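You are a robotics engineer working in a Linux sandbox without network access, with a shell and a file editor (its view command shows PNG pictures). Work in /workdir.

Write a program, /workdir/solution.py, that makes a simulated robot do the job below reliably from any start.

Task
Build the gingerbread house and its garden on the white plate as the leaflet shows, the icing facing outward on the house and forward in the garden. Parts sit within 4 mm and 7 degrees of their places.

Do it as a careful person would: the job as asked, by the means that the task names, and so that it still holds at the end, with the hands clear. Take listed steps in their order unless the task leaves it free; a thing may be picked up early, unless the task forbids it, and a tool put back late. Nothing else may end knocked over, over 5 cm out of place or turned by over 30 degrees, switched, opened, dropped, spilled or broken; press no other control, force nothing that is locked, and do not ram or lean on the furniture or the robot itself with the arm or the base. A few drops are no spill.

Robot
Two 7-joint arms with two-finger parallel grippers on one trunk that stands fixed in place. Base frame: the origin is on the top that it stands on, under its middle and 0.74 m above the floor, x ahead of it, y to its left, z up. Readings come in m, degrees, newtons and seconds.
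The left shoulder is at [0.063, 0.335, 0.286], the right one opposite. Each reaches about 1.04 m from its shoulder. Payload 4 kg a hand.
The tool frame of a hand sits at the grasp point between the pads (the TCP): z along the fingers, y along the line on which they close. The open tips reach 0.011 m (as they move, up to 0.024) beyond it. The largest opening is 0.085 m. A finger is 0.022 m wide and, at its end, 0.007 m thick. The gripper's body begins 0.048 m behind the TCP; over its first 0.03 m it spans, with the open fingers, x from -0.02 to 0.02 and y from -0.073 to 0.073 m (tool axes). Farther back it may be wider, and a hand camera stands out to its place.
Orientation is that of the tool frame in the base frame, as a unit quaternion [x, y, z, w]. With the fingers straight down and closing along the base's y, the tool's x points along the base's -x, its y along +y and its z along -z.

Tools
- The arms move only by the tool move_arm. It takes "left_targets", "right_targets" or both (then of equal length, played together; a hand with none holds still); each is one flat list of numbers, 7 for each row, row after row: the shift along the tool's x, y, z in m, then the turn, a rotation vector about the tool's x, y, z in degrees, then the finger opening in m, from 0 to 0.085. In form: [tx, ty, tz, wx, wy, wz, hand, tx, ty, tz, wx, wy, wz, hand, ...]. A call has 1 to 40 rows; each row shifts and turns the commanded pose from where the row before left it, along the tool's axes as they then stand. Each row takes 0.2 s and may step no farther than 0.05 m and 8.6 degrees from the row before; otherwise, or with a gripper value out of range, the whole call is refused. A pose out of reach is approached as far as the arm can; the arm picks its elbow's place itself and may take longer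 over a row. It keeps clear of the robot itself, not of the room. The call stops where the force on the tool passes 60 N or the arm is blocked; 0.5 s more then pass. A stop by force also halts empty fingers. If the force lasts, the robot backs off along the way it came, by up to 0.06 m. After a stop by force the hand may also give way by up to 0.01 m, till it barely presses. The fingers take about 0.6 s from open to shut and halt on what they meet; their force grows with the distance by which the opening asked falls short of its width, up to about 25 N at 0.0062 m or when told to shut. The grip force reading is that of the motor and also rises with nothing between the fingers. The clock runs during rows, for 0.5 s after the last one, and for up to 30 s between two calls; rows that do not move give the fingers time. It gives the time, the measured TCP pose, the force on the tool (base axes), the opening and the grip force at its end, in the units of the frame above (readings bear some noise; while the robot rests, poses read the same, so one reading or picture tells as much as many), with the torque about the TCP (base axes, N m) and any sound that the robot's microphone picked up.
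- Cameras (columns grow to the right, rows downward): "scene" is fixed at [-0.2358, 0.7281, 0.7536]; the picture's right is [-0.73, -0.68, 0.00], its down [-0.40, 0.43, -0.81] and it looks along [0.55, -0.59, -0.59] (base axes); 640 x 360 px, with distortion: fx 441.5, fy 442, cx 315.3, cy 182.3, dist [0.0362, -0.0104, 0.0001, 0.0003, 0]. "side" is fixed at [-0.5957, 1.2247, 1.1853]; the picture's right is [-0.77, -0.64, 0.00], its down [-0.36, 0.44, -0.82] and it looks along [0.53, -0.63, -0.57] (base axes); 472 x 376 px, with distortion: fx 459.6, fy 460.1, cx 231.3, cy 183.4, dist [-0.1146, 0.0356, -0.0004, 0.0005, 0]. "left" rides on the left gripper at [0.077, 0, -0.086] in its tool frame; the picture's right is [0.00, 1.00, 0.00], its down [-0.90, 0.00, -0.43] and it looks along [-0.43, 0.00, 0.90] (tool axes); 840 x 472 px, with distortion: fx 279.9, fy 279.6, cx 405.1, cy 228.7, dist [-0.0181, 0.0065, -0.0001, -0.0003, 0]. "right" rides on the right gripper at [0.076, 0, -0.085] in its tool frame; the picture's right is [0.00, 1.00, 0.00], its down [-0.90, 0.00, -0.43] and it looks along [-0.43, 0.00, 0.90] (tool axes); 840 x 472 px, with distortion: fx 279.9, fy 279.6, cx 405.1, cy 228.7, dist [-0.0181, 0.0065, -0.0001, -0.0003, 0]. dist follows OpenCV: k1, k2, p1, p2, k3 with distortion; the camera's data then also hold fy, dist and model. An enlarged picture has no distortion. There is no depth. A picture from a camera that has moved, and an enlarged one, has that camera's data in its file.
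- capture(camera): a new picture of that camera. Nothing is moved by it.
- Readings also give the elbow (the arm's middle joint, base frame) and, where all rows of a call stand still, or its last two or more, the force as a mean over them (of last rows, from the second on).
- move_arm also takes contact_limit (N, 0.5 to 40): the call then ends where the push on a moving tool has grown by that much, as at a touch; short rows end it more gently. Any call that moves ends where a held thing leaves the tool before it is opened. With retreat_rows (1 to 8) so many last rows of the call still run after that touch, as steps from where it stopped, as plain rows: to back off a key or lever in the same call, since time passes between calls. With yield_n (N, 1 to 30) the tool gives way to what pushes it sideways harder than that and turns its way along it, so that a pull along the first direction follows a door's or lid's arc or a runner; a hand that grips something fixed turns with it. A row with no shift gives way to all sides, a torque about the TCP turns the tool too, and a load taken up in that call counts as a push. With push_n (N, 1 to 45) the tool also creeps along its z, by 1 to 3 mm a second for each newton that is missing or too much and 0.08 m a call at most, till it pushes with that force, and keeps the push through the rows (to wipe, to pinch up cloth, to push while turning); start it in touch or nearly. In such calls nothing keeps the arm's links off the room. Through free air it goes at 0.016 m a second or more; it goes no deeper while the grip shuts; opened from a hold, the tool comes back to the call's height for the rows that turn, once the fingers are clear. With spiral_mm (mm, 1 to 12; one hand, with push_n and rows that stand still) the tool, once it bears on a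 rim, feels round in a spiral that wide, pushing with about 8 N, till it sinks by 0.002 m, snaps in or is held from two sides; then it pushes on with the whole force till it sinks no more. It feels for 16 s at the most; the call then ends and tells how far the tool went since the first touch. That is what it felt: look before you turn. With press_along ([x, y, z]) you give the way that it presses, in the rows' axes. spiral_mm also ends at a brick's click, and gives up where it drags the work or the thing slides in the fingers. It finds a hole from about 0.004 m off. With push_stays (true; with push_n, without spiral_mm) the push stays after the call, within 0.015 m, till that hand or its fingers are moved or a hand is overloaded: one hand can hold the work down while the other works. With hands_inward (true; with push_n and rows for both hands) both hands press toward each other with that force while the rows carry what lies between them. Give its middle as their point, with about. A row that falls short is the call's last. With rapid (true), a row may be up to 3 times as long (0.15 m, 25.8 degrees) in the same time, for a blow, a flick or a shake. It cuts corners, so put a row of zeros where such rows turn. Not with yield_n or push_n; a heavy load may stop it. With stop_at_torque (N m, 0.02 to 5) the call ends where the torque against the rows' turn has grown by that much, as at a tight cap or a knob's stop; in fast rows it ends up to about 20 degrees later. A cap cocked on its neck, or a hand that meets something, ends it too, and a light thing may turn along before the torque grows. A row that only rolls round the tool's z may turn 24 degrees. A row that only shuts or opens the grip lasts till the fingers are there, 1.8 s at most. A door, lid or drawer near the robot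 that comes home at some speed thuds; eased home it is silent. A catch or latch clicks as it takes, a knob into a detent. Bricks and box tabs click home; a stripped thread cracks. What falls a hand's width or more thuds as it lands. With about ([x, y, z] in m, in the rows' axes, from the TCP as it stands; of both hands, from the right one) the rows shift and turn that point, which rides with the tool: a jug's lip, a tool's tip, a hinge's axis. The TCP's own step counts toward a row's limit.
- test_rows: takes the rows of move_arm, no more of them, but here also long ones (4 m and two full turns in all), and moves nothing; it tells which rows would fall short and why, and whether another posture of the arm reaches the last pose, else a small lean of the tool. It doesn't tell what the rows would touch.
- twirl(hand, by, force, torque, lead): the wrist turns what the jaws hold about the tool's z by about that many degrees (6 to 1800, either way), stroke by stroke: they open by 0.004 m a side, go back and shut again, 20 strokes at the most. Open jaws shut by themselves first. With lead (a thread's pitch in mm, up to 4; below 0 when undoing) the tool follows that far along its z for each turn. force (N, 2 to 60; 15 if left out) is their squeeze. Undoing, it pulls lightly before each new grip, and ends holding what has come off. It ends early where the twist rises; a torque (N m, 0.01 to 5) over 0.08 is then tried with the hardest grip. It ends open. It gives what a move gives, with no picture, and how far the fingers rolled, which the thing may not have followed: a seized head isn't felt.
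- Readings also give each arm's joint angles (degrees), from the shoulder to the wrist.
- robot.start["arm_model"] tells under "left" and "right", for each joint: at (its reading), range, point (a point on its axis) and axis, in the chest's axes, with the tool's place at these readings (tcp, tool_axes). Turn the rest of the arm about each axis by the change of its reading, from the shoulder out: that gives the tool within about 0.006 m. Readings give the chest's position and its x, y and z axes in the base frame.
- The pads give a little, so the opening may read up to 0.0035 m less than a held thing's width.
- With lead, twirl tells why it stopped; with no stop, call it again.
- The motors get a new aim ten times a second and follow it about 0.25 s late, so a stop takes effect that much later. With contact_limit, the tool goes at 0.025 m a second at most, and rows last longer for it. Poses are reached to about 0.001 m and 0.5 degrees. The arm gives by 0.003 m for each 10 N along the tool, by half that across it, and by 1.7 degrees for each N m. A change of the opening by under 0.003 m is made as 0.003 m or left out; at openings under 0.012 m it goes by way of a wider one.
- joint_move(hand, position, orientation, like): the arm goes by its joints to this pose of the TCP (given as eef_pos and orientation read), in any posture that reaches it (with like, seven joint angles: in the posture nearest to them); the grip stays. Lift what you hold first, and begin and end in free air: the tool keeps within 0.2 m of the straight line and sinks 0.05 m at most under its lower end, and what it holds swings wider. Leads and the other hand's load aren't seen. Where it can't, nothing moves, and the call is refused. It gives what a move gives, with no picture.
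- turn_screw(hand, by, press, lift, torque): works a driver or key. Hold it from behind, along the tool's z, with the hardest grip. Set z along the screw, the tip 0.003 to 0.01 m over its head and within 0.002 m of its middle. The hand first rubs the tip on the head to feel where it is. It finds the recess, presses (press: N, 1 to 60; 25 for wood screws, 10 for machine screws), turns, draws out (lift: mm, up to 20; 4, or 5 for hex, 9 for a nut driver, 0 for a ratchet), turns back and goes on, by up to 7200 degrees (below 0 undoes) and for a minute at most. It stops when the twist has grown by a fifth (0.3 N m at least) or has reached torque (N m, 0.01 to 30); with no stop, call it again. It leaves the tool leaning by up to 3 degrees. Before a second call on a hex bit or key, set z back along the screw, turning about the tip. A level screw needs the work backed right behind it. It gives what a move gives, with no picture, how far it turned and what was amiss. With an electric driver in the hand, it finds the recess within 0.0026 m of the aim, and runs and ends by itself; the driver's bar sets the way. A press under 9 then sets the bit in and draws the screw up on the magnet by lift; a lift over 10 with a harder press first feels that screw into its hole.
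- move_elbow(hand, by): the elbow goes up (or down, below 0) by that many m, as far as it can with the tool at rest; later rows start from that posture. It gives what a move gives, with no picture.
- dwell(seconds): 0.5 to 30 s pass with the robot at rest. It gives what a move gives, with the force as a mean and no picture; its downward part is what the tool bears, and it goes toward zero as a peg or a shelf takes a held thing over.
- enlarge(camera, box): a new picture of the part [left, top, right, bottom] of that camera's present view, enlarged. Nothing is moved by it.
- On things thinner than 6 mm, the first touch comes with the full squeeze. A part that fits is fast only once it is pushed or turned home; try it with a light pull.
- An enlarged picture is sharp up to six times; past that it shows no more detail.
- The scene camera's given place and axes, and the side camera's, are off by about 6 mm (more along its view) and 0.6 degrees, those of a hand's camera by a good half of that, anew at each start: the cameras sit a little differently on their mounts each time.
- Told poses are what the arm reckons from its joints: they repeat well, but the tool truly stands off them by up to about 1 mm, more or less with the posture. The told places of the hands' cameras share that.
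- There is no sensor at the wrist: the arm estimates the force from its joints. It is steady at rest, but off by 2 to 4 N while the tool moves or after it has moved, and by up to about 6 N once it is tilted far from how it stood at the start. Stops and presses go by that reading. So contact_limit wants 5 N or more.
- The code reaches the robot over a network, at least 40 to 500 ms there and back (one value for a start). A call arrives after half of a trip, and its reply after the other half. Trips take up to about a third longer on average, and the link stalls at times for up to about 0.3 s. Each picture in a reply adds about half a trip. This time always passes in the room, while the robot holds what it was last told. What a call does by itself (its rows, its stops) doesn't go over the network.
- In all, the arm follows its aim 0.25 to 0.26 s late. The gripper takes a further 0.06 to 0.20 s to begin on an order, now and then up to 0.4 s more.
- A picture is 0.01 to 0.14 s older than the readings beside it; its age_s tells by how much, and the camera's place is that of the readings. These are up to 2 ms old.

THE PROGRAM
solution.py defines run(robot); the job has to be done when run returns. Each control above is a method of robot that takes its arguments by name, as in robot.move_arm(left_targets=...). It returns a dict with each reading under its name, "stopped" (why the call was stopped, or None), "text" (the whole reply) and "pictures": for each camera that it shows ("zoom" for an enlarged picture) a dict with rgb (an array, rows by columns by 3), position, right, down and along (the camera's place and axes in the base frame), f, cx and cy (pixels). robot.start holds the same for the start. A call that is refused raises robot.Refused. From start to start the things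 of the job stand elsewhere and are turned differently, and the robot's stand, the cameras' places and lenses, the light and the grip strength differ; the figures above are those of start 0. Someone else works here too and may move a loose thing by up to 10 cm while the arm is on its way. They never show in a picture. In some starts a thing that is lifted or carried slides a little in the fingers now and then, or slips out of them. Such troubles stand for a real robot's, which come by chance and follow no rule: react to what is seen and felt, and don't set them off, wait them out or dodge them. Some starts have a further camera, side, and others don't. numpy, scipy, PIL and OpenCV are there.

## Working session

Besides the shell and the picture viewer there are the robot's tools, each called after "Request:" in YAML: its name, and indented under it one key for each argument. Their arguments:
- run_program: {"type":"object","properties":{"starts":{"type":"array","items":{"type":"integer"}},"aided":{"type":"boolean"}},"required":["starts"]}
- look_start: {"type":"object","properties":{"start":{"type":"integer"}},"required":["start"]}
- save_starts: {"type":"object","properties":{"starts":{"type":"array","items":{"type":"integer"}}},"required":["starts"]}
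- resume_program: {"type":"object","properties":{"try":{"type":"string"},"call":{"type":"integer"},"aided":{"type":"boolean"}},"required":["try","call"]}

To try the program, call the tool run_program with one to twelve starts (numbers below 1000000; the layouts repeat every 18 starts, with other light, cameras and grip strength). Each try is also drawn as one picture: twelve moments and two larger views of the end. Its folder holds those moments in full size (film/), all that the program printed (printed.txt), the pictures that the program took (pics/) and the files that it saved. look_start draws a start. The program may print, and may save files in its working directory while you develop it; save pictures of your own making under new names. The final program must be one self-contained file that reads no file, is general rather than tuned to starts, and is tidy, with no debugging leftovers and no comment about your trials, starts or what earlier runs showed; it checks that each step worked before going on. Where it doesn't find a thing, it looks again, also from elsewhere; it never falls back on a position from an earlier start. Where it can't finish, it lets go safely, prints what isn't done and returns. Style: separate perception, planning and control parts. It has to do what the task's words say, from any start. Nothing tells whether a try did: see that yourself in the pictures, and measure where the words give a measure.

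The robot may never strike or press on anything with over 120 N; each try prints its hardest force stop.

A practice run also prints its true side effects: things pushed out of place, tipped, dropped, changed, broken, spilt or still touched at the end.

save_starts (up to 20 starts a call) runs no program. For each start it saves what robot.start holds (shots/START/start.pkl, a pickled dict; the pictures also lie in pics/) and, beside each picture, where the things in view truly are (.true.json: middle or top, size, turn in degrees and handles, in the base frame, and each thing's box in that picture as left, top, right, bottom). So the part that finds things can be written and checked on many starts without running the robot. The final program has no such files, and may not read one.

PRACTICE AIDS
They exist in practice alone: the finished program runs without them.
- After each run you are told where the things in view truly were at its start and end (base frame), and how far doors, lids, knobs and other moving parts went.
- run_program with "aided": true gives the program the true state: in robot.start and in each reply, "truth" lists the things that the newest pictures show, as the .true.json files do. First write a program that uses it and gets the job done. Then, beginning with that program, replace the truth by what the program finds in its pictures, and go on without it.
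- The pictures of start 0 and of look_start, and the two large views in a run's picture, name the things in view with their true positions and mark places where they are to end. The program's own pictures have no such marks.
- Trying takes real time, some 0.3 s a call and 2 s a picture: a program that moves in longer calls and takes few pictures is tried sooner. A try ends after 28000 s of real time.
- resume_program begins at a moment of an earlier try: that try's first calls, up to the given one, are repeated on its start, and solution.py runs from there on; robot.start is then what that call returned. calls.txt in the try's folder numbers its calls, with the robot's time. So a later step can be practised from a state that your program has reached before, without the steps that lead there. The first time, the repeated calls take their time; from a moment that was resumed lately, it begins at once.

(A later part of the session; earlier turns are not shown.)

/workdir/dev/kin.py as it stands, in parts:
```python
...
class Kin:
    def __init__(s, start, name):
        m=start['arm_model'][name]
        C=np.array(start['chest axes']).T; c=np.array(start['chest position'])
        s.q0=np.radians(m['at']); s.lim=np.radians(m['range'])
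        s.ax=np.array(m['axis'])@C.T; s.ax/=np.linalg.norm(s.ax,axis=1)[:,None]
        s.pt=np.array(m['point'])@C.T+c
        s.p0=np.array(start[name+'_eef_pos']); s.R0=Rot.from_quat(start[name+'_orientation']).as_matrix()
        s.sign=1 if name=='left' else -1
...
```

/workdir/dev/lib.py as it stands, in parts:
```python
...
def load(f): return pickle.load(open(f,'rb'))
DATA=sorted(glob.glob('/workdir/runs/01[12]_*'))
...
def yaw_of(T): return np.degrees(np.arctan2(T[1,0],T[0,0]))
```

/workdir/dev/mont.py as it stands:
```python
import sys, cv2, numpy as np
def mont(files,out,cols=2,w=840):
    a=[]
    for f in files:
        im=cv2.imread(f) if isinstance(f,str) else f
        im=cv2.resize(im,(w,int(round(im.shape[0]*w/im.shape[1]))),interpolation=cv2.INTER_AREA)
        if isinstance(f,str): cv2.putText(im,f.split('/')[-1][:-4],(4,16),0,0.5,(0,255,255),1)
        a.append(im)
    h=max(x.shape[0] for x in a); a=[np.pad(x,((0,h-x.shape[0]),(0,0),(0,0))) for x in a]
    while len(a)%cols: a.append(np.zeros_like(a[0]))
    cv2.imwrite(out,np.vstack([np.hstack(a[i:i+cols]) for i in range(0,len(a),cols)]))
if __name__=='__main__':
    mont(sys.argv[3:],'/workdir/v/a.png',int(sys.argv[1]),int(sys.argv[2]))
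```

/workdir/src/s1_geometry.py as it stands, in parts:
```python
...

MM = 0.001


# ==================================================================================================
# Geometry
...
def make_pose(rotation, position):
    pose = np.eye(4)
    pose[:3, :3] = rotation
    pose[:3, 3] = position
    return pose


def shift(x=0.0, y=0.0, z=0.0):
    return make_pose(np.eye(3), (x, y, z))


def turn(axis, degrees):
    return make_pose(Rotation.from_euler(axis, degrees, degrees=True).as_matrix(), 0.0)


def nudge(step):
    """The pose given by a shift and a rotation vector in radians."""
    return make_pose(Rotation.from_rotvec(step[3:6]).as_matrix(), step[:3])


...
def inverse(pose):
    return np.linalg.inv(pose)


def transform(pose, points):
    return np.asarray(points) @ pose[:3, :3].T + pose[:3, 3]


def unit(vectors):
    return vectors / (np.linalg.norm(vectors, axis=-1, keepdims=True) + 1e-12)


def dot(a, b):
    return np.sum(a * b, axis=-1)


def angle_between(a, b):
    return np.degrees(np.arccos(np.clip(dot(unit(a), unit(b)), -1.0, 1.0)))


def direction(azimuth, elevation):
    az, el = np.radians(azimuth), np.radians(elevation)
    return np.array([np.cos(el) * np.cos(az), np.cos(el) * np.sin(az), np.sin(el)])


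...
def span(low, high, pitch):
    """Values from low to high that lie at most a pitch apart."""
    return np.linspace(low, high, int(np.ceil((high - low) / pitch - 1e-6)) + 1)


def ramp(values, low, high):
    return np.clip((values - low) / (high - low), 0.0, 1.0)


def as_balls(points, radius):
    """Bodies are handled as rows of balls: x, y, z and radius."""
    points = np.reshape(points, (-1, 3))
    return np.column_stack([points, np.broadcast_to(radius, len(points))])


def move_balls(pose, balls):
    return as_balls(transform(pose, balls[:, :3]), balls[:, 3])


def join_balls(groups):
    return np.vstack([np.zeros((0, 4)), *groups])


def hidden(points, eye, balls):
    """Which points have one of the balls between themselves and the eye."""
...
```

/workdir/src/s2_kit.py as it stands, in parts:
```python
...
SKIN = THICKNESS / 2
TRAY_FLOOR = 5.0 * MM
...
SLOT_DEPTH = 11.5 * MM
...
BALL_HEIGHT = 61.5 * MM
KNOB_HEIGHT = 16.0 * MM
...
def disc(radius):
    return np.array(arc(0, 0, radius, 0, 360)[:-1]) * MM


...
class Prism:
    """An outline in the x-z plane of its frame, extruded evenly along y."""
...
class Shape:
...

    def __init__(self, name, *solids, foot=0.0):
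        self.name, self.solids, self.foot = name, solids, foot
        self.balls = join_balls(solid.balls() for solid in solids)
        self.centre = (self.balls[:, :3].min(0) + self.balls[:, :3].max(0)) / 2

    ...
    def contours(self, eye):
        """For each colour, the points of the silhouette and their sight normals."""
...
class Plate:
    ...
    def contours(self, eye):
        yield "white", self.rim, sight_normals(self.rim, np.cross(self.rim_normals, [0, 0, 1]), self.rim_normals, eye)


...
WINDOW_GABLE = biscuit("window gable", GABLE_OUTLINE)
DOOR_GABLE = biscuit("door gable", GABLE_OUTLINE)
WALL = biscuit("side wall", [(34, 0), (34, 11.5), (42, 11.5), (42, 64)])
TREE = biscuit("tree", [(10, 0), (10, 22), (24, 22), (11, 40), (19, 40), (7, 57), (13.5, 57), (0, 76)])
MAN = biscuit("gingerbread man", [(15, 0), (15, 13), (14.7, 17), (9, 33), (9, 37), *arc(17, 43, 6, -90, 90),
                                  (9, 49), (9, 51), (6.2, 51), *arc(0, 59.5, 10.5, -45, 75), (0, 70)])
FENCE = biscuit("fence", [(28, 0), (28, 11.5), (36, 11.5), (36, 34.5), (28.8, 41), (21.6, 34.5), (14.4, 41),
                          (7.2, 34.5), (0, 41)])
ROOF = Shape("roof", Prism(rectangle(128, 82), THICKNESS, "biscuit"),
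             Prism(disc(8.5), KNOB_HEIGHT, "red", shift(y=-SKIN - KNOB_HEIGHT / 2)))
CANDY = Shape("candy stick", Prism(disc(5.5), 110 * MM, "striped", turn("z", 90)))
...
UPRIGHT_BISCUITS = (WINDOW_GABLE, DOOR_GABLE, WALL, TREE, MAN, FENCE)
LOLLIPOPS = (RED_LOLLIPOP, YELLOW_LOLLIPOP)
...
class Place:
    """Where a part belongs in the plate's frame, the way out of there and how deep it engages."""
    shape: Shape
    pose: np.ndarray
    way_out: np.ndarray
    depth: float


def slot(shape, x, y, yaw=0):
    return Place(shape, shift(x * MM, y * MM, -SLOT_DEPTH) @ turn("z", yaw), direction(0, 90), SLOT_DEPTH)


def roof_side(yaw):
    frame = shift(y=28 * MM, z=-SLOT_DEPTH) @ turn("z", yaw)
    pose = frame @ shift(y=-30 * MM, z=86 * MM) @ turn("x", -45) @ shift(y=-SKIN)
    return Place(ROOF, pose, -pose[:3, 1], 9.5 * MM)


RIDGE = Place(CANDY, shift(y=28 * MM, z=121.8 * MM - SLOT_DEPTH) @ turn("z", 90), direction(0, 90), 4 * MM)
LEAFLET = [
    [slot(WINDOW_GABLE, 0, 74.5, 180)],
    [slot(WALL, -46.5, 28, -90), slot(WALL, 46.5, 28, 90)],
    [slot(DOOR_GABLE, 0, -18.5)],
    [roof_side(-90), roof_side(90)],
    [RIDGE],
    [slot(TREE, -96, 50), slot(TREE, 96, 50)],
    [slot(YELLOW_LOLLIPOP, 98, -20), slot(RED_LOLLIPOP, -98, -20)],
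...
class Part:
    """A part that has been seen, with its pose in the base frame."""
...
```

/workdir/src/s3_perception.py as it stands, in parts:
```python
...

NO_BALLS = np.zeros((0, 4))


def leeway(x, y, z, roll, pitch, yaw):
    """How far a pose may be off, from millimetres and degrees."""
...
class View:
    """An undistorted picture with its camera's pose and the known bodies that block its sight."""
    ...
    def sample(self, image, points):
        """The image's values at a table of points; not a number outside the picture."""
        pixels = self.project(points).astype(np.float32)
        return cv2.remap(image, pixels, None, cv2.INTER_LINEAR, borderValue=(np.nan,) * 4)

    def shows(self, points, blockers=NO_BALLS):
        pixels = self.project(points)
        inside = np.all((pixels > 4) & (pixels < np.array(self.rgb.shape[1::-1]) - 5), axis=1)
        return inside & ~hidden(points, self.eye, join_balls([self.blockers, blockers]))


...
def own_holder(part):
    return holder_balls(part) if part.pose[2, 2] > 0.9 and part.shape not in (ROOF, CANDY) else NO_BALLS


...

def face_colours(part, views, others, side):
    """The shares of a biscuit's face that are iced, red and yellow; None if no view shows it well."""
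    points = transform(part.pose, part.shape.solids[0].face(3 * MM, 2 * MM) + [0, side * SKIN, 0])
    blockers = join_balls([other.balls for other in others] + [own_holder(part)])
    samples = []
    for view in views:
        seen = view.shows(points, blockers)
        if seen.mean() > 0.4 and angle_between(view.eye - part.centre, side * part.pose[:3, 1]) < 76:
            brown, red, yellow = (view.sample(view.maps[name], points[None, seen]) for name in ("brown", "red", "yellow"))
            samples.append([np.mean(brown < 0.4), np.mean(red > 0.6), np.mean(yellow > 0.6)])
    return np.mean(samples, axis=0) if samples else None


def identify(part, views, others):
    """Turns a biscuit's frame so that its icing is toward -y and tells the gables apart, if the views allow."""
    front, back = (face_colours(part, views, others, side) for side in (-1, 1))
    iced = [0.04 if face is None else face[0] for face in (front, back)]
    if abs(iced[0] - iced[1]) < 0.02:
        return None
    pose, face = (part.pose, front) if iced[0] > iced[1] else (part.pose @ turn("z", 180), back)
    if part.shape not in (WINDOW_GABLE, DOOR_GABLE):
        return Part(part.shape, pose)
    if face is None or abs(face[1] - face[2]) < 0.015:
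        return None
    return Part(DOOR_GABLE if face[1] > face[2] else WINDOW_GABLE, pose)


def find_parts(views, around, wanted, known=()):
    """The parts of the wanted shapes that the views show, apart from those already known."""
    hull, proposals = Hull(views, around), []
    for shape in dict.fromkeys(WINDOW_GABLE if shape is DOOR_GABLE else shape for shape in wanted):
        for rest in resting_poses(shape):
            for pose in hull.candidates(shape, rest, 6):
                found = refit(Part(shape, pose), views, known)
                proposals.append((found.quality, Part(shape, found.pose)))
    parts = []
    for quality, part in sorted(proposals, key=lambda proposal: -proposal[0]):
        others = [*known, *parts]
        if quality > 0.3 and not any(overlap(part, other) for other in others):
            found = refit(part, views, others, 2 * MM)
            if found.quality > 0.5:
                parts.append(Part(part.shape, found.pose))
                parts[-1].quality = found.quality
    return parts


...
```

```bash
cd /workdir
cd src; python3 - <<'E'
s=open('s2_kit.py').read()
s=s.replace('''             Prism(disc(8.5), KNOB_HEIGHT, "red", shift(y=-SKIN - KNOB_HEIGHT / 2)))''','''             Prism(disc(8.5), KNOB_HEIGHT, "red", shift(y=-SKIN - KNOB_HEIGHT / 2)),
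             studs=as_balls([(-25 * MM, -SKIN - MM, 0), (25 * MM, -SKIN - MM, 0)], 3.5 * MM))''')
s=s.replace('''    def __init__(self, name, *solids, foot=0.0):
        self.name, self.solids, self.foot = name, solids, foot
        self.balls = join_balls(solid.balls() for solid in solids)''','''    def __init__(self, name, *solids, foot=0.0, studs=NO_BALLS):
        self.name, self.solids, self.foot = name, solids, foot
        self.balls = join_balls([studs] + [solid.balls() for solid in solids])''')
s=s.replace('''    """Where a part belongs in the plate's frame, the way out of there and how deep it engages."""
    shape: Shape
    pose: np.ndarray
    way_out: np.ndarray
    depth: float


def slot(shape, x, y, yaw=0):
    return Place(shape, shift(x * MM, y * MM, -SLOT_DEPTH) @ turn("z", yaw), direction(0, 90), SLOT_DEPTH)
''','''    """Where a part belongs in the plate's frame, the way out of there and how deep it engages.

    A part comes down a little aside of its place where it has to pass close to a neighbour.
    """
    shape: Shape
    pose: np.ndarray
    way_out: np.ndarray
    depth: float
    aside: tuple = (0.0, 0.0, 0.0)


def slot(shape, x, y, yaw=0, aside=(0, 0)):
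    pose = shift(x * MM, y * MM, -SLOT_DEPTH) @ turn("z", yaw)
    return Place(shape, pose, UP, SLOT_DEPTH, (aside[0] * MM, aside[1] * MM, 0.0))
''')
s=s.replace("direction(0, 90), 4 * MM)","UP, 4 * MM)")
s=s.replace("[slot(WALL, -46.5, 28, -90), slot(WALL, 46.5, 28, 90)]","[slot(WALL, -46.5, 28, -90, (0, -8)), slot(WALL, 46.5, 28, 90, (0, -8))]")
s=s.replace("[slot(DOOR_GABLE, 0, -18.5)]","[slot(DOOR_GABLE, 0, -18.5, 0, (0, -6))]")
s=s.replace("[slot(TREE, -96, 50), slot(TREE, 96, 50)]","[slot(TREE, -96, 50, 0, (-5, 0)), slot(TREE, 96, 50, 0, (5, 0))]")
open('s2_kit.py','w').write(s)
s=open('s1_geometry.py').read()
s=s.replace("MM = 0.001\n","MM = 0.001\nUP = np.array([0.0, 0.0, 1.0])\nNO_BALLS = np.zeros((0, 4))\n")
s=s.replace('''def move_balls(pose, balls):
    return as_balls(transform(pose, balls[:, :3]), balls[:, 3])


def join_balls(groups):
    return np.vstack([np.zeros((0, 4)), *groups])
''','''def move_balls(poses, balls):
    """The balls as they stand at one pose, or at each of a stack of poses."""
    centres = balls[:, :3] @ np.swapaxes(poses[..., :3, :3], -1, -2) + poses[..., None, :3, 3]
    return np.concatenate([centres, np.broadcast_to(balls[:, 3:], centres.shape[:-1] + (1,))], axis=-1)


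def join_balls(groups):
    return np.vstack([NO_BALLS, *groups])
''')
s=s.replace('''def nudge(step):''','''def shifted(poses, offsets):
    """One pose or a stack of poses, shifted along the base's axes."""
    poses = np.array(poses)
    poses[..., :3, 3] += offsets
    return poses


def nudge(step):''')
open('s1_geometry.py','w').write(s)
s=open('s3_perception.py').read()
s=s.replace("NO_BALLS = np.zeros((0, 4))\n\n\n","")
i=s.index('def face_colours'); j=s.index('def find_parts')
s=s[:i]+'''def face_colours(part, views, others, side):
    """The shares of a biscuit's face that are decorated, red and yellow; None if no view shows it well."""
    points = transform(part.pose, part.shape.solids[0].face(3.5 * MM, 1.5 * MM) + [0, side * SKIN, 0])
    blockers = join_balls([other.balls for other in others] + [own_holder(part)]) + [0, 0, 0, 2 * MM]
    samples = []
    for view in views:
        seen = view.shows(points, blockers)
        if seen.mean() > 0.45 and angle_between(view.eye - part.centre, side * part.pose[:3, 1]) < 72:
            white, red, yellow, green = (view.sample(view.maps[name], points[None, seen])
                                         for name in ("white", "red", "yellow", "green"))
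            iced = (white > 1.35 * np.percentile(white, 30) + 12) | (np.max([red, yellow, green], axis=0) > 0.6)
            samples.append([iced.mean(), np.mean(red > 0.6), np.mean(yellow > 0.6)])
    return np.mean(samples, axis=0) if samples else None


def identify(part, views, others):
    """Turns a biscuit's frame so that its icing is toward -y and tells the gables apart, if the views allow."""
    if part.shape not in UPRIGHT_BISCUITS:
        return part
    front, back = (face_colours(part, views, others, side) for side in (-1, 1))
    iced = [0.05 if face is None else face[0] for face in (front, back)]
    if abs(iced[0] - iced[1]) < 0.035:
        return None
    pose, face = (part.pose, front) if iced[0] > iced[1] else (part.pose @ turn("z", 180), back)
    if part.shape not in (WINDOW_GABLE, DOOR_GABLE):
        return Part(part.shape, pose)
    if face is None or abs(face[1] - face[2]) < 0.015:
        return None
    return Part(DOOR_GABLE if face[1] > face[2] else WINDOW_GABLE, pose)


def has_stripes(part, views):
    """Whether a candy stick shows both red and white in every view that it is in."""
    axis = part.balls[None, :, :3]
    shares = [[np.mean(view.sample(view.maps[name], axis) > 0.4) for name in ("red", "pale")]
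              for view in views if view.shows(axis[0]).all()]
    return bool(shares) and np.min(np.median(shares, axis=0)) > 0.12


'''+s[j:]
s=s.replace('''            if found.quality > 0.5:
                parts.append(Part(part.shape, found.pose))
                parts[-1].quality = found.quality
''','''            part.pose = found.pose
            part.quality = found.quality  #DBG
            if found.quality > 0.5 and (part.shape is not CANDY or has_stripes(part, views)):
                parts.append(part)
''')
open('s3_perception.py','w').write(s)
E
cat > s4_planning.py <<'E'
# ==================================================================================================
# Planning
# ==================================================================================================

FINGER_TIP = 24 * MM
WIDE_OPEN = 85 * MM
OPEN_BY = 9 * MM
BACK_OFF = 45 * MM
HEADROOM = 0.14
MAST = as_balls([(0, 0, 0.02), (0, 0, 0.08), (0, 0, 0.13)], 0.062)
MAST = join_balls([MAST, as_balls([(-0.45 * rise, 0, 0.14 + rise) for rise in span(0.03, 0.7, 0.04)], 0.04)])


# ---- The arms ----

def hand_balls(opening):
    """The gripper, its camera and the wrist, in the tool's frame."""
    half, tip = opening / MM / 2, FINGER_TIP / MM - 13 * (max(opening - 10 * MM, 0) / (75 * MM)) ** 2
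    links = np.linspace((half + 14, tip - 40), (55 + half / 5, -62), 5).tolist() + [(46, -74), (32, -85)]
    finger = [(x, half + 3.5, tip - back, 3.5) for x in (-7.8, -2.6, 2.6, 7.8) for back in (3.2, 9)]
    finger += [(x, half + 8, tip - back, 6) for x in (-5.5, 5.5) for back in (12, 20, 28, 35)]
    finger += [(x, y, z, 10) for x in (-8, 8) for y, z in links]
    body = [(0, 0, -72, 24), (0, 0, -105, 40), (0, 0, -135, 40), (-38, 0, -101, 26), (84, 0, -98, 27),
            (55, 0, -118, 24), (55, -18, -180, 34), (55, 18, -180, 34)]
    body += [(0, 0, z, 50) for z in (-180, -225, -270, -310)]
    return np.array(finger + [(x, -y, z, r) for x, y, z, r in finger] + body) * MM


class Kinematics:
    """One arm's joints, from the robot's own model of it. Joint angles are in radians here."""

    def __init__(self, start, side):
        model = start["arm_model"][side]
        chest = make_pose(np.array(start["chest axes"]).T, start["chest position"])
        self.zero, self.limits = np.radians(model["at"]), np.radians(model["range"])
        self.limits[3, 0] = np.radians(12)
        self.axes = unit(np.array(model["axis"]) @ chest[:3, :3].T)
        self.points = transform(chest, model["point"])
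        self.tool = make_pose(Rotation.from_quat(start[side + "_orientation"]).as_matrix(), start[side + "_eef_pos"])
        self.shoulder = self.points[1]
        self.upper_arm, self.forearm = (np.linalg.norm(self.points[i + 2] - self.points[i]) for i in (1, 3))
        self.wrist_to_tool = np.linalg.norm(self.tool[:3, 3] - self.points[5])
        self.column = as_balls([(*self.shoulder[:2], z) for z in span(0.0, self.shoulder[2], 0.05)], 0.056)

    def forward(self, joints):
        """Tool poses, and the joints' points and axes, for a stack of postures."""
        chain, points, axes = np.tile(np.eye(4), (len(joints), 1, 1)), [], []
        for point, axis, angles in zip(self.points, self.axes, (joints - self.zero).T):
            points.append(chain[:, :3, :3] @ point + chain[:, :3, 3])
            axes.append(chain[:, :3, :3] @ axis)
            link = np.tile(np.eye(4), (len(joints), 1, 1))
            link[:, :3, :3] = Rotation.from_rotvec(angles[:, None] * axis).as_matrix()
            link[:, :3, 3] = point - link[:, :3, :3] @ point
            chain = chain @ link
        return chain @ self.tool, np.stack(points, 1), np.stack(axes, 1)

    def solve(self, tools):
        """Elbow-up postures for a stack of tool poses, and their degrees to the nearest joint limit."""
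        def angle_about(axis, first, second):
            return np.arctan2(dot(np.cross(first, second), axis), dot(first, second))

        wrist = tools[:, :3, 3] - self.wrist_to_tool * tools[:, :3, 2]
        reach, a, b = wrist - self.shoulder, self.upper_arm, self.forearm
        far = np.clip(np.linalg.norm(reach, axis=1), 0.15, a + b - 0.004)
        joints = np.zeros((len(tools), 7))
        joints[:, 0] = np.sign(self.axes[0, 2]) * np.arctan2(reach[:, 1], reach[:, 0])
        joints[:, 1] = np.radians(angle_between(reach, UP)) - np.arccos((a * a + far * far - b * b) / (2 * a * far))
        joints[:, 3] = np.pi - np.arccos((a * a + b * b - far * far) / (2 * a * b))
        for _ in range(3):
            _, points, axes = self.forward(joints)
            rates = np.cross(axes[:, [0, 1, 3]], points[:, 5:6] - points[:, [0, 1, 3]])
            step = np.linalg.solve(rates @ rates.transpose(0, 2, 1) + 1e-5 * np.eye(3), rates @ (wrist - points[:, 5])[..., None])
            joints[:, [0, 1, 3]] += np.clip(step[..., 0], -0.4, 0.4)
        reached, points, axes = self.forward(joints)
        hinge = unit(np.cross(reached[:, :3, 2], tools[:, :3, 2]))
        joints[:, 4] = angle_about(axes[:, 4], axes[:, 5], hinge)
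        joints[:, 5] = angle_about(hinge, reached[:, :3, 2], tools[:, :3, 2])
        flipped = np.abs(joints[:, 4]) > np.radians(125)
        joints[flipped, 4] -= np.pi * np.sign(joints[flipped, 4])
        joints[flipped, 5] *= -1
        reached, _, axes = self.forward(joints)
        joints[:, 6] = angle_about(axes[:, 6], reached[:, :3, 0], tools[:, :3, 0])
        miss = np.linalg.norm(self.forward(joints)[0][:, :3, 3] - tools[:, :3, 3], axis=1)
        margin = np.degrees(np.minimum(joints - self.limits[:, 0], self.limits[:, 1] - joints).min(1))
        margin = np.minimum(margin, np.degrees(np.abs(joints[:, 5])) - 10)
        return joints, np.where(miss < 4 * MM, margin, -90.0)

    def body(self, joints, in_tool):
        """For a stack of postures, the balls that ride on the tool followed by those of the links."""
        tools, points, _ = self.forward(joints)
        links = np.concatenate([np.linspace(points[:, 1], points[:, 3], 9)[2:], np.linspace(points[:, 3], points[:, 5], 7)[1:]])
        links = np.concatenate([links, np.full(links.shape[:2] + (1,), 0.055)], axis=2).transpose(1, 0, 2)
        return np.concatenate([move_balls(tools, in_tool), links], axis=1)


# ---- What is in the way ----

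class Obstacles:
    """What one arm has to keep clear of. Beyond the far edge of the work, unknown things may stand."""
    FAR = 40 * MM

    def __init__(self, balls, column, far_edge):
        fine = balls[:, 3] < 9 * MM
        self.fine, self.coarse, self.column, self.far_edge = balls[fine], balls[~fine], column, far_edge
        self.tree = cKDTree(self.fine[:, :3])

    def gap(self, bodies):
        """The least distance of each body in a stack from the known obstacles and from the trays."""
        def against(balls, others):
            squares = dot(balls[..., :3], balls[..., :3])[..., None] - 2 * balls[..., :3] @ others[:, :3].T + dot(others[:, :3], others[:, :3])
            return (np.sqrt(np.maximum(squares, 0)) - others[:, 3] - balls[..., 3:]).min((1, 2))

        slim = bodies[0, :, 3] < 9 * MM
        over_floor = bodies[..., 2] - bodies[..., 3] - np.where(slim, TRAY_FLOOR, 25 * MM)
        distance, nearest = self.tree.query(bodies[..., :3], distance_upper_bound=0.07)
        to_fine = distance - np.r_[self.fine[:, 3], 0.0][nearest] - bodies[..., 3]
        on_hand = bodies[:, ~slim & (bodies[0, :, 3] < 0.054)]
        gaps = [over_floor.min(1), to_fine.min(1), against(bodies, self.coarse), against(on_hand, self.column)]
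        return np.minimum(np.min(gaps, axis=0), self.FAR)

    def height(self, bodies, near_floor=HEADROOM):
        """How far each body stays above anything that could stand unnoticed on the table."""
        beyond = bodies[..., 0] + bodies[..., 3] - self.far_edge
        floor = np.where(beyond > 0, HEADROOM + 0.15 * ramp(beyond, 0.08, 0.17), near_floor)
        return (bodies[..., 2] - bodies[..., 3] - floor).min(1)

    def room(self, bodies):
        """The clearance for free motion, which stays above the work."""
        return np.minimum(self.gap(bodies) - 20 * MM, self.height(bodies))


def plan_route(kinematics, start, goal, in_tool, obstacles, rest):
    """Postures that lead from start to goal through free air by straight joint motion, or None."""
    def room(first, last):
        steps = np.linspace(first, last, 2 + int(np.degrees(np.abs(last - first).max()) / 3))
        return obstacles.room(kinematics.body(steps, in_tool)).min()

    needed = min(room(start, start), room(goal, goal), 0.0) - 6 * MM
    ends = kinematics.forward(np.array([start, goal]))[0]
    lifts = [kinematics.solve(shifted(ends, rise * UP)) for rise in (0.06, 0.14)]
    first, last = ([[]] + [[joints[i]] for joints, margin in lifts if margin[i] > 2] for i in (0, 1))
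    rests = [np.r_[base, rest[1:6], roll] for base in (rest[0], start[0], goal[0]) for roll in (start[6], goal[6])]
    for middle in [[]] + [[posture] for posture in rests]:
        for before, after in itertools.product(first, last):
            route = [start, *before, *middle, *after, goal]
            if all(room(a, b) >= needed for a, b in zip(route, route[1:])):
                return route
    return None


# ---- Views ----

def camera_pose(eye, target, roll=0.0, squint=0.0):
    """A hand camera's pose that has the target in the part of its picture which the fingers leave free."""
    along = unit(target - eye)
    right = unit(np.cross(UP, along))
    level = make_pose(np.column_stack([right, np.cross(along, right), along]), eye)
    return level @ turn("z", roll) @ turn("y", squint) @ turn("x", -14)


def eyes_near(target, azimuth, elevation, distance):
    """Camera places about a wished-for one, each with the cost of its departure."""
    return [(target + (distance + farther) * direction(azimuth + turned, min(elevation + raised, 86)),
             abs(turned) / 15 + raised / 8 + farther / 0.05)
            for turned in (0, -15, 15, -30, 30, -50, 50) for raised in (0, 8, 16) for farther in (0, 0.05, 0.1)]


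def sight_share(shape, pose, eye, blockers):
    """The share of a part's lower silhouette that an eye can see."""
    points = transform(pose, np.vstack([points for _, points, _ in shape.contours(transform(inverse(pose), eye))]))
    points = points[points[:, 2] < points[:, 2].min() + 35 * MM][::2]
    return 1.0 - hidden(points, eye, blockers).mean()


def eyes_beside(part, own_eye, blockers):
    """Camera places that see a held part across the line of sight of the hand that holds it."""
    foot = part.centre
    foot[2] = part.balls[:, 2].min() + 15 * MM
    own = unit((own_eye - foot) * [1, 1, 0])
    eyes = []
    for azimuth, elevation in itertools.product(range(0, 360, 15), (28, 38, 48, 58)):
        across = np.linalg.norm(np.cross(own, direction(azimuth, 0)))
        if across > 0.55:
            share = sight_share(part.shape, part.pose, foot + 0.3 * direction(azimuth, elevation), blockers)
            eyes += [(foot + distance * direction(azimuth, elevation), 6 * (1 - across) + 8 * (1 - share) + elevation / 20 + distance / 0.1)
                     for distance in (0.26, 0.33, 0.4) if share > 0.4]
    return foot, eyes


def plan_views(arm, target, eyes, rolls, squints, obstacles):
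    """The postures that give one of the views, best first."""
    views = [(eye, roll, squint, cost + abs(squint) / 40) for eye, cost in eyes for roll in rolls for squint in squints]
    if not views:
        return []
    tools = np.array([camera_pose(eye, target, roll, squint) for eye, roll, squint, _ in views]) @ inverse(arm.camera)
    joints, margin = arm.kinematics.solve(tools)
    costs = np.array([view[3] for view in views]) + np.degrees(np.abs(joints - arm.joints).max(1)) / 150
    order = np.flatnonzero(margin > 5)[np.argsort(costs[margin > 5])]
    for batch in np.split(order, np.arange(60, len(order), 60)) if len(order) else []:
        free = obstacles.room(arm.kinematics.body(joints[batch], arm.in_tool(WIDE_OPEN))) > 0
        yield from joints[batch][free]


# ---- Grasps ----

@dataclass(frozen=True)
class Grip:
    """The opening that the fingers read on a thing, and by how much less may be asked of them."""
    width: float
    squeeze: float
    most: float


FACE_GRIP = Grip(6.8 * MM, 0.4 * MM, 0.9 * MM)
KNOB_GRIP = Grip(17.0 * MM, 0.4 * MM, 0.9 * MM)
HEAD_GRIP = Grip(20.8 * MM, 1.4 * MM, 2.0 * MM)
BALL_GRIP = Grip(23.4 * MM, 1.4 * MM, 2.2 * MM)
CANDY_GRIP = Grip(10.9 * MM, 1.4 * MM, 2.2 * MM)
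FACE_SPOTS = {WINDOW_GABLE: [(0, 103)], DOOR_GABLE: [(0, 103)], TREE: [(0, 65)], MAN: [(0, 61)],
              WALL: [(0, 54), (-16, 54), (16, 54)], FENCE: [(0, 30), (-14.4, 30), (14.4, 30)]}


@dataclass(eq=False)
class Grasp:
    """The tool's pose in a part's frame, and the spot between the pads in the tool's frame."""
    tool: np.ndarray
    spot: np.ndarray
    grip: Grip
    cost: float


def pinches(frame, tilt, grip, depth, cost=0.0, sideways=0.0):
    """Both ways to pinch a frame's origin along its y, coming down its z and tilted about that y."""
    for flip in (1, -1):
        spot = np.array([flip * sideways, 0.0, FINGER_TIP - depth])
        tool = frame @ turn("y", 180 + tilt) @ turn("z", 90 - 90 * flip) @ shift(*-spot)
        yield Grasp(tool, spot, grip, cost)


def low_corner_depth(reach, tilt):
    """How far past a spot the tips may go if their lowest corner is to reach so far below it."""
    return (reach - 11 * MM * abs(np.sin(np.radians(tilt)))) / np.cos(np.radians(tilt))


def grasps_of(shape):
    grasps = []
    for x, z in FACE_SPOTS.get(shape, []):
        for tilt in span(-55, 55, 5):
            grasps += pinches(shift(x * MM, 0, z * MM), tilt, FACE_GRIP, 9 * MM, abs(x) / 12)
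    if shape is MAN:
        for tilt in span(-30, 30, 7.5):
            grasps += pinches(shift(z=59.5 * MM) @ turn("z", 90), tilt, HEAD_GRIP, min(6.5 * MM, low_corner_depth(9 * MM, tilt)))
    if shape is ROOF:
        for azimuth, tilt in itertools.product(range(0, 180, 30), span(-40, 40, 10)):
            frame = shift(y=-SKIN - 9 * MM) @ turn("x", 90) @ turn("z", azimuth)
            grasps += pinches(frame, tilt, KNOB_GRIP, low_corner_depth(6.5 * MM, tilt), abs(tilt) / 20)
    if shape is CANDY:
        for roll, tilt in itertools.product(span(-45, 45, 15), span(-30, 30, 10)):
            grasps += pinches(turn("x", roll), tilt, CANDY_GRIP, low_corner_depth(3.5 * MM, tilt), abs(tilt) / 20)
    if shape in LOLLIPOPS:
        for azimuth, tilt in itertools.product(range(0, 360, 30), (0, 15, 25, 35, 45, 55, 65)):
            frame = shift(z=BALL_HEIGHT) @ turn("z", azimuth)
            grasps += pinches(frame, tilt, BALL_GRIP, 6 * MM, sideways=4 * MM * (tilt > 20))
    return grasps


def symmetries_of(shape):
    """The turns in a part's own frame that leave it looking the same."""
    if shape is ROOF:
        return [np.eye(4), turn("y", 180)]
    if shape is CANDY:
        return [turn("z", end) @ turn("x", roll) for end in (0, 180) for roll in span(-45, 45, 15)]
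    if shape in LOLLIPOPS:
        return [turn("z", yaw) for yaw in range(0, 360, 15)]
    return [np.eye(4)]


# ---- Picking and placing ----

def aloft(tools, in_tool):
    """The tool poses raised until all that rides on the tool is above the work."""
    balls = move_balls(tools, in_tool)
    lowest = (balls[..., 2] - balls[..., 3]).min(-1)
    return shifted(tools, np.maximum(HEADROOM + 15 * MM - lowest, 0.0)[..., None] * UP)


def station_costs(arm, shape, tools, grasps, way_out, obstacles):
    """What it costs to take or leave a part with each of the tool poses; infinite where it can't be done."""
    hand = arm.in_tool(max(grasp.grip.width for grasp in grasps[:1]) + OPEN_BY)
    backed, raised = tools @ shift(z=-BACK_OFF), shifted(tools, 30 * MM * way_out)
    bottoms = move_balls(raised @ inverse(np.array([grasp.tool for grasp in grasps])), shape.balls[::4])[..., 2].min(1)
    carried = shifted(raised, np.maximum(HEADROOM + 20 * MM - bottoms, 0.0)[:, None] * UP)
    stops = np.array([aloft(backed, hand), backed, tools, raised, aloft(carried, hand)])
    joints, margin = arm.kinematics.solve(stops.reshape(-1, 4, 4))
    joints, margin = joints.reshape(5, -1, 7), margin.reshape(5, -1).min(0)
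    swing = np.degrees(np.abs(np.diff(joints, axis=0)).max((0, 2)))
    costs = np.full(len(tools), np.inf)
    able = np.flatnonzero((margin > 2.5) & (swing < 50))
    if len(able):
        stages = [joints[2], (joints[1] + 3 * joints[2]) / 4, joints[1], joints[3], joints[0], joints[4]]
        bodies = [arm.kinematics.body(stage[able], hand) for stage in stages]
        gap = np.min([obstacles.gap(body) for body in bodies], axis=0)
        bulk = np.min([obstacles.gap(body[:, hand_bulk(body)]) for body in bodies], axis=0)
        unknown = -np.minimum(obstacles.height(bodies[0], 0.0), 0.0)
        lean = angle_between(tools[able, :3, 2], -UP)
        cost = (lean / 25) ** 2 + 3 * ramp(gap, 6 * MM, MM) + 3 * ramp(bulk, 30 * MM, 3 * MM) + unknown / (15 * MM)
        costs[able] = np.where((gap > MM) & (bulk > 4 * MM), cost + 2 * ramp(margin[able], 10, 2), np.inf)
    return costs, joints[0], joints[4]


def hand_bulk(bodies):
    return bodies[0, :, 3] > 9 * MM


@dataclass
class Transfer:
    """Which arm takes which part how, and the part's pose at the end, in the plate's frame."""
    arm: object
    part: Part
    grasp: Grasp
    goal: np.ndarray
    cost: float


def plan_transfer(arm, part, place, plate, obstacles, grasps=None):
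    """The best way for one arm to bring a part to its place, or None."""
    best = None
    grasps = grasps or grasps_of(part.shape)
    for grip in {grasp.grip for grasp in grasps}:
        group = [grasp for grasp in grasps if grasp.grip is grip]
        tools = part.pose @ np.array([grasp.tool for grasp in group])
        picks, _, lifted = station_costs(arm, part.shape, tools, group, UP, obstacles)
        picks += [grasp.cost for grasp in group]
        pairs = [(i, place.pose @ symmetry) for i in np.argsort(picks)[:40] if np.isfinite(picks[i])
                 for symmetry in symmetries_of(part.shape)]
        if not pairs:
            continue
        chosen = [i for i, _ in pairs]
        tools = np.array([plate @ goal @ group[i].tool for i, goal in pairs])
        costs, _, arrived = station_costs(arm, part.shape, tools, [group[i] for i in chosen], plate[:3, :3] @ place.way_out, obstacles)
        costs += picks[chosen] + np.degrees(np.abs(arrived - lifted[chosen]).max(1)) / 250
        for k in np.argsort(costs)[:8]:
            if np.isfinite(costs[k]):
                eye = transform(tools[k], arm.camera[:3, 3])
                goal = shifted(plate @ pairs[k][1], (place.depth + 3 * MM) * UP)
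                cost = costs[k] + 4 * (1 - sight_share(part.shape, goal, eye + place.depth * UP, obstacles.fine))
                if best is None or cost < best.cost:
                    best = Transfer(arm, part, group[chosen[k]], pairs[k][1], cost)
    return best


E
cd ../dev; python3 t2.py 5 7 8 9 10 11 13 17 3; cat > t3.py <<'E'
from lib import *
class FakeArm:
    def __init__(s,start,side):
        s.side=side; s.kinematics=Kinematics(start,side); p=start['pictures'][side]
        s.camera=inverse(s.kinematics.tool)@make_pose(np.column_stack([p['right'],p['down'],p['along']]),p['position'])
        s.rest=s.joints=np.radians([-35,5,0,80,0,95,0])
    def in_tool(s,o): return hand_balls(o)
    def balls(s): return join_balls([s.kinematics.body(s.joints[None],hand_balls(WIDE_OPEN))[0],s.kinematics.column])
ALL=[p.shape for s in LEAFLET for p in s]
if not os.path.exists('parts.pkl'):
    cal=load('cal.pkl'); out={}
    for d in DATA:
        ps=[]
        for arm,ar in (('left',(.31,.3)),('right',(.31,-.35))):
            vs=[View(load(f'{d}/sur_{arm}{i}.pkl')['pic'],cal[d,arm][0]) for i in range(3)]
            parts=find_parts(vs,ar,ALL)
            for p in parts:
                p=identify(p,vs,[x for x in parts if x is not p]) or Part(p.shape,p.pose@turn('z',0 if p.pose[0,1]>0 else 180))
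                ps.append((p.shape.name,p.pose))
        out[int(d.split('start')[-1])%18]=(cal[d,'left'][1],ps)
    pickle.dump(out,open('parts.pkl','wb'))
SH={s.name:s for s in ALL}
def scene(k):
    plate,ps=load('/workdir/dev/parts.pkl')[k]; parts=[Part(SH[n],p) for n,p in ps]
    start=load(f'/workdir/shots/{k}/start.pkl'); arms=[FakeArm(start,s) for s in ('left','right')]
    return plate,parts,arms
if __name__=='__main__':
  for k in [int(a) for a in sys.argv[1:]] or range(18):
    t0=time.time(); plate,parts,arms=scene(k); built=[]; holders=join_balls(own_holder(p) for p in parts)
    far=max(p.balls[:,0].max() for p in parts)
    line='%2d y%4.0f '%(k,yaw_of(plate))
    def obs(arm,part): return Obstacles(join_balls([p.balls for p in parts+built if p is not part]+[holders,MAST,[a for a in arms if a is not arm][0].balls()]),arm.kinematics.column,far)
    for step in LEAFLET:
        todo=list(step)
        while todo:
            shape=todo[0].shape; pl=[p for p in todo if p.shape is shape]; pa=[p for p in parts if p.shape is shape]
            plans={(a,b):min([t for t in (plan_transfer(arm,a,b,plate,obs(arm,a)) for arm in arms) if t],key=lambda t:t.cost,default=None) for a in pa for b in pl}
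            c=lambda ab:plans[ab].cost if plans[ab] else 100
            order=min((list(zip(perm,pl)) for perm in itertools.permutations(pa)),key=lambda o:sum(map(c,o)))
            a,b=min(order,key=c); t=plans[a,b]
            if t: line+=' %s:%s%.0f/%.0f=%.0f'%(shape.name[:2],t.arm.side[0].upper(),angle_between((a.pose@t.grasp.tool)[:3,2],-UP),angle_between((plate@t.goal@t.grasp.tool)[:3,2],-UP),t.cost)
            else: line+=' %s:FAIL'%shape.name[:2]
            parts.remove(a); todo.remove(b); built.append(Part(shape,plate@b.pose))
    print(line,'%.0fs'%(time.time()-t0),flush=True)
E
python3 t3.py 0 1 2
```

```text
start24 plate q1.00 e1 -0.1 0.9s| si97/1 si93/1 ro90/1 ro85/1 do83/2 wi82/2 n6| fe96/1 fe97/2 gi90/1 ye88/1 tr80/2 re88/0 tr73/1 ca66/1 n8| 10s
start26 plate q1.00 e6 0.0 0.7s| ro99/0 si96/0 si93/0 ro87/0 do81/2 wi80/2 n6| re99/1 fe97/1 fe98/1 ye91/1 gi91/1 tr81/1 tr81/1 ca69/0 n8| 10s
_start3 plate q1.00 e6 0.1 0.9s| ro98/0 si96/1 ro94/1 si89/1 wi79/2 do82/2 n6| fe94/1 re91/1 ye90/1 fe84/2 gi74/1 ca68/2 tr67/1(yaw2) tr60/1(yaw2) n8| 9s
start27 plate q1.00 e8 -0.1 0.8s| ro99/1 si95/1 si94/1 ro92/1 do82/2 wi80/2 n6| re100/2 fe98/3 fe94/3 gi93/1 ye90/1 tr79/1 tr79/1 ca72/1 n8| 9s
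start28 plate q1.00 e9 0.0 0.8s| ro95/1 ro93/1 si93/1 si90/1 do77/2 wi81/2 n6| re97/2 fe96/2 fe94/1 gi88/0 ye87/1 tr82/2 tr82/2 ca68/1 n8| 10s
start29 plate q1.00 e5 0.2 0.9s| si96/1 si90/1 ro88/0 ro86/0 do81/2 wi78/2 n6| re96/1 fe96/1 gi92/1 ye91/2 tr86/2 fe99/1 tr84/2 ca67/2 n8| 10s
start31 plate q1.00 e8 0.0 0.9s| ro97/1 si96/2 si93/2 ro92/1 do77/1 wi80/2 n6| fe96/1 fe95/0 re92/1 ye91/1 gi87/1 tr78/2 ca73/1 tr68/2 n8| 10s
start35 plate q1.00 e6 -0.0 0.8s| si93/1 ro91/1 ro89/0 si89/1 do82/2 wi83/2 n6| fe97/2 fe93/2 re91/2 ye92/2 gi86/1 tr75/0 tr75/1 ca69/1 n8| 10s
start22 plate q1.00 e5 0.1 0.8s| si94/2 si91/2 ro90/0 ro84/1 do80/3 wi82/2 n6| fe98/1 fe96/2 re97/1 ye92/1 gi91/1 tr83/2 tr81/2 ca72/1 n8| 10s
 0 y -91  wi:L0/0=1 si:R20/20=4 si:R15/15=7 do:L0/0=0 ro:R10/35=4 ro:L20/29=5 ca:L18/10=4 tr:R1/0=2 tr:R0/0=2 ye:L15/15=1 re:R37/45=15 fe:L5/5=3 fe:L6/5=4 gi:R7/8=7 8s
 1 y-180  wi:L0/0=1 si:R5/5=2 si:R10/10=3 do:L1/0=0 ro:R7/35=4 ro:R8/37=5 ca:R10/10=3 tr:R0/0=2 tr:R1/0=3 ye:L15/15=1 re:L37/45=10 fe:L5/5=3 fe:L5/5=4 gi:R8/8=1 12s
 2 y -86  wi:L0/0=1 si:R10/10=2 si:L20/20=4 do:L0/0=0 ro:R11/35=4 ro:R11/37=4 ca:L15/0=5 tr:R1/0=0 tr:R1/0=0 ye:L0/0=0 re:R26/55=9 fe:R5/5=3 fe:L5/5=3 gi:R8/8=1 11s
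```

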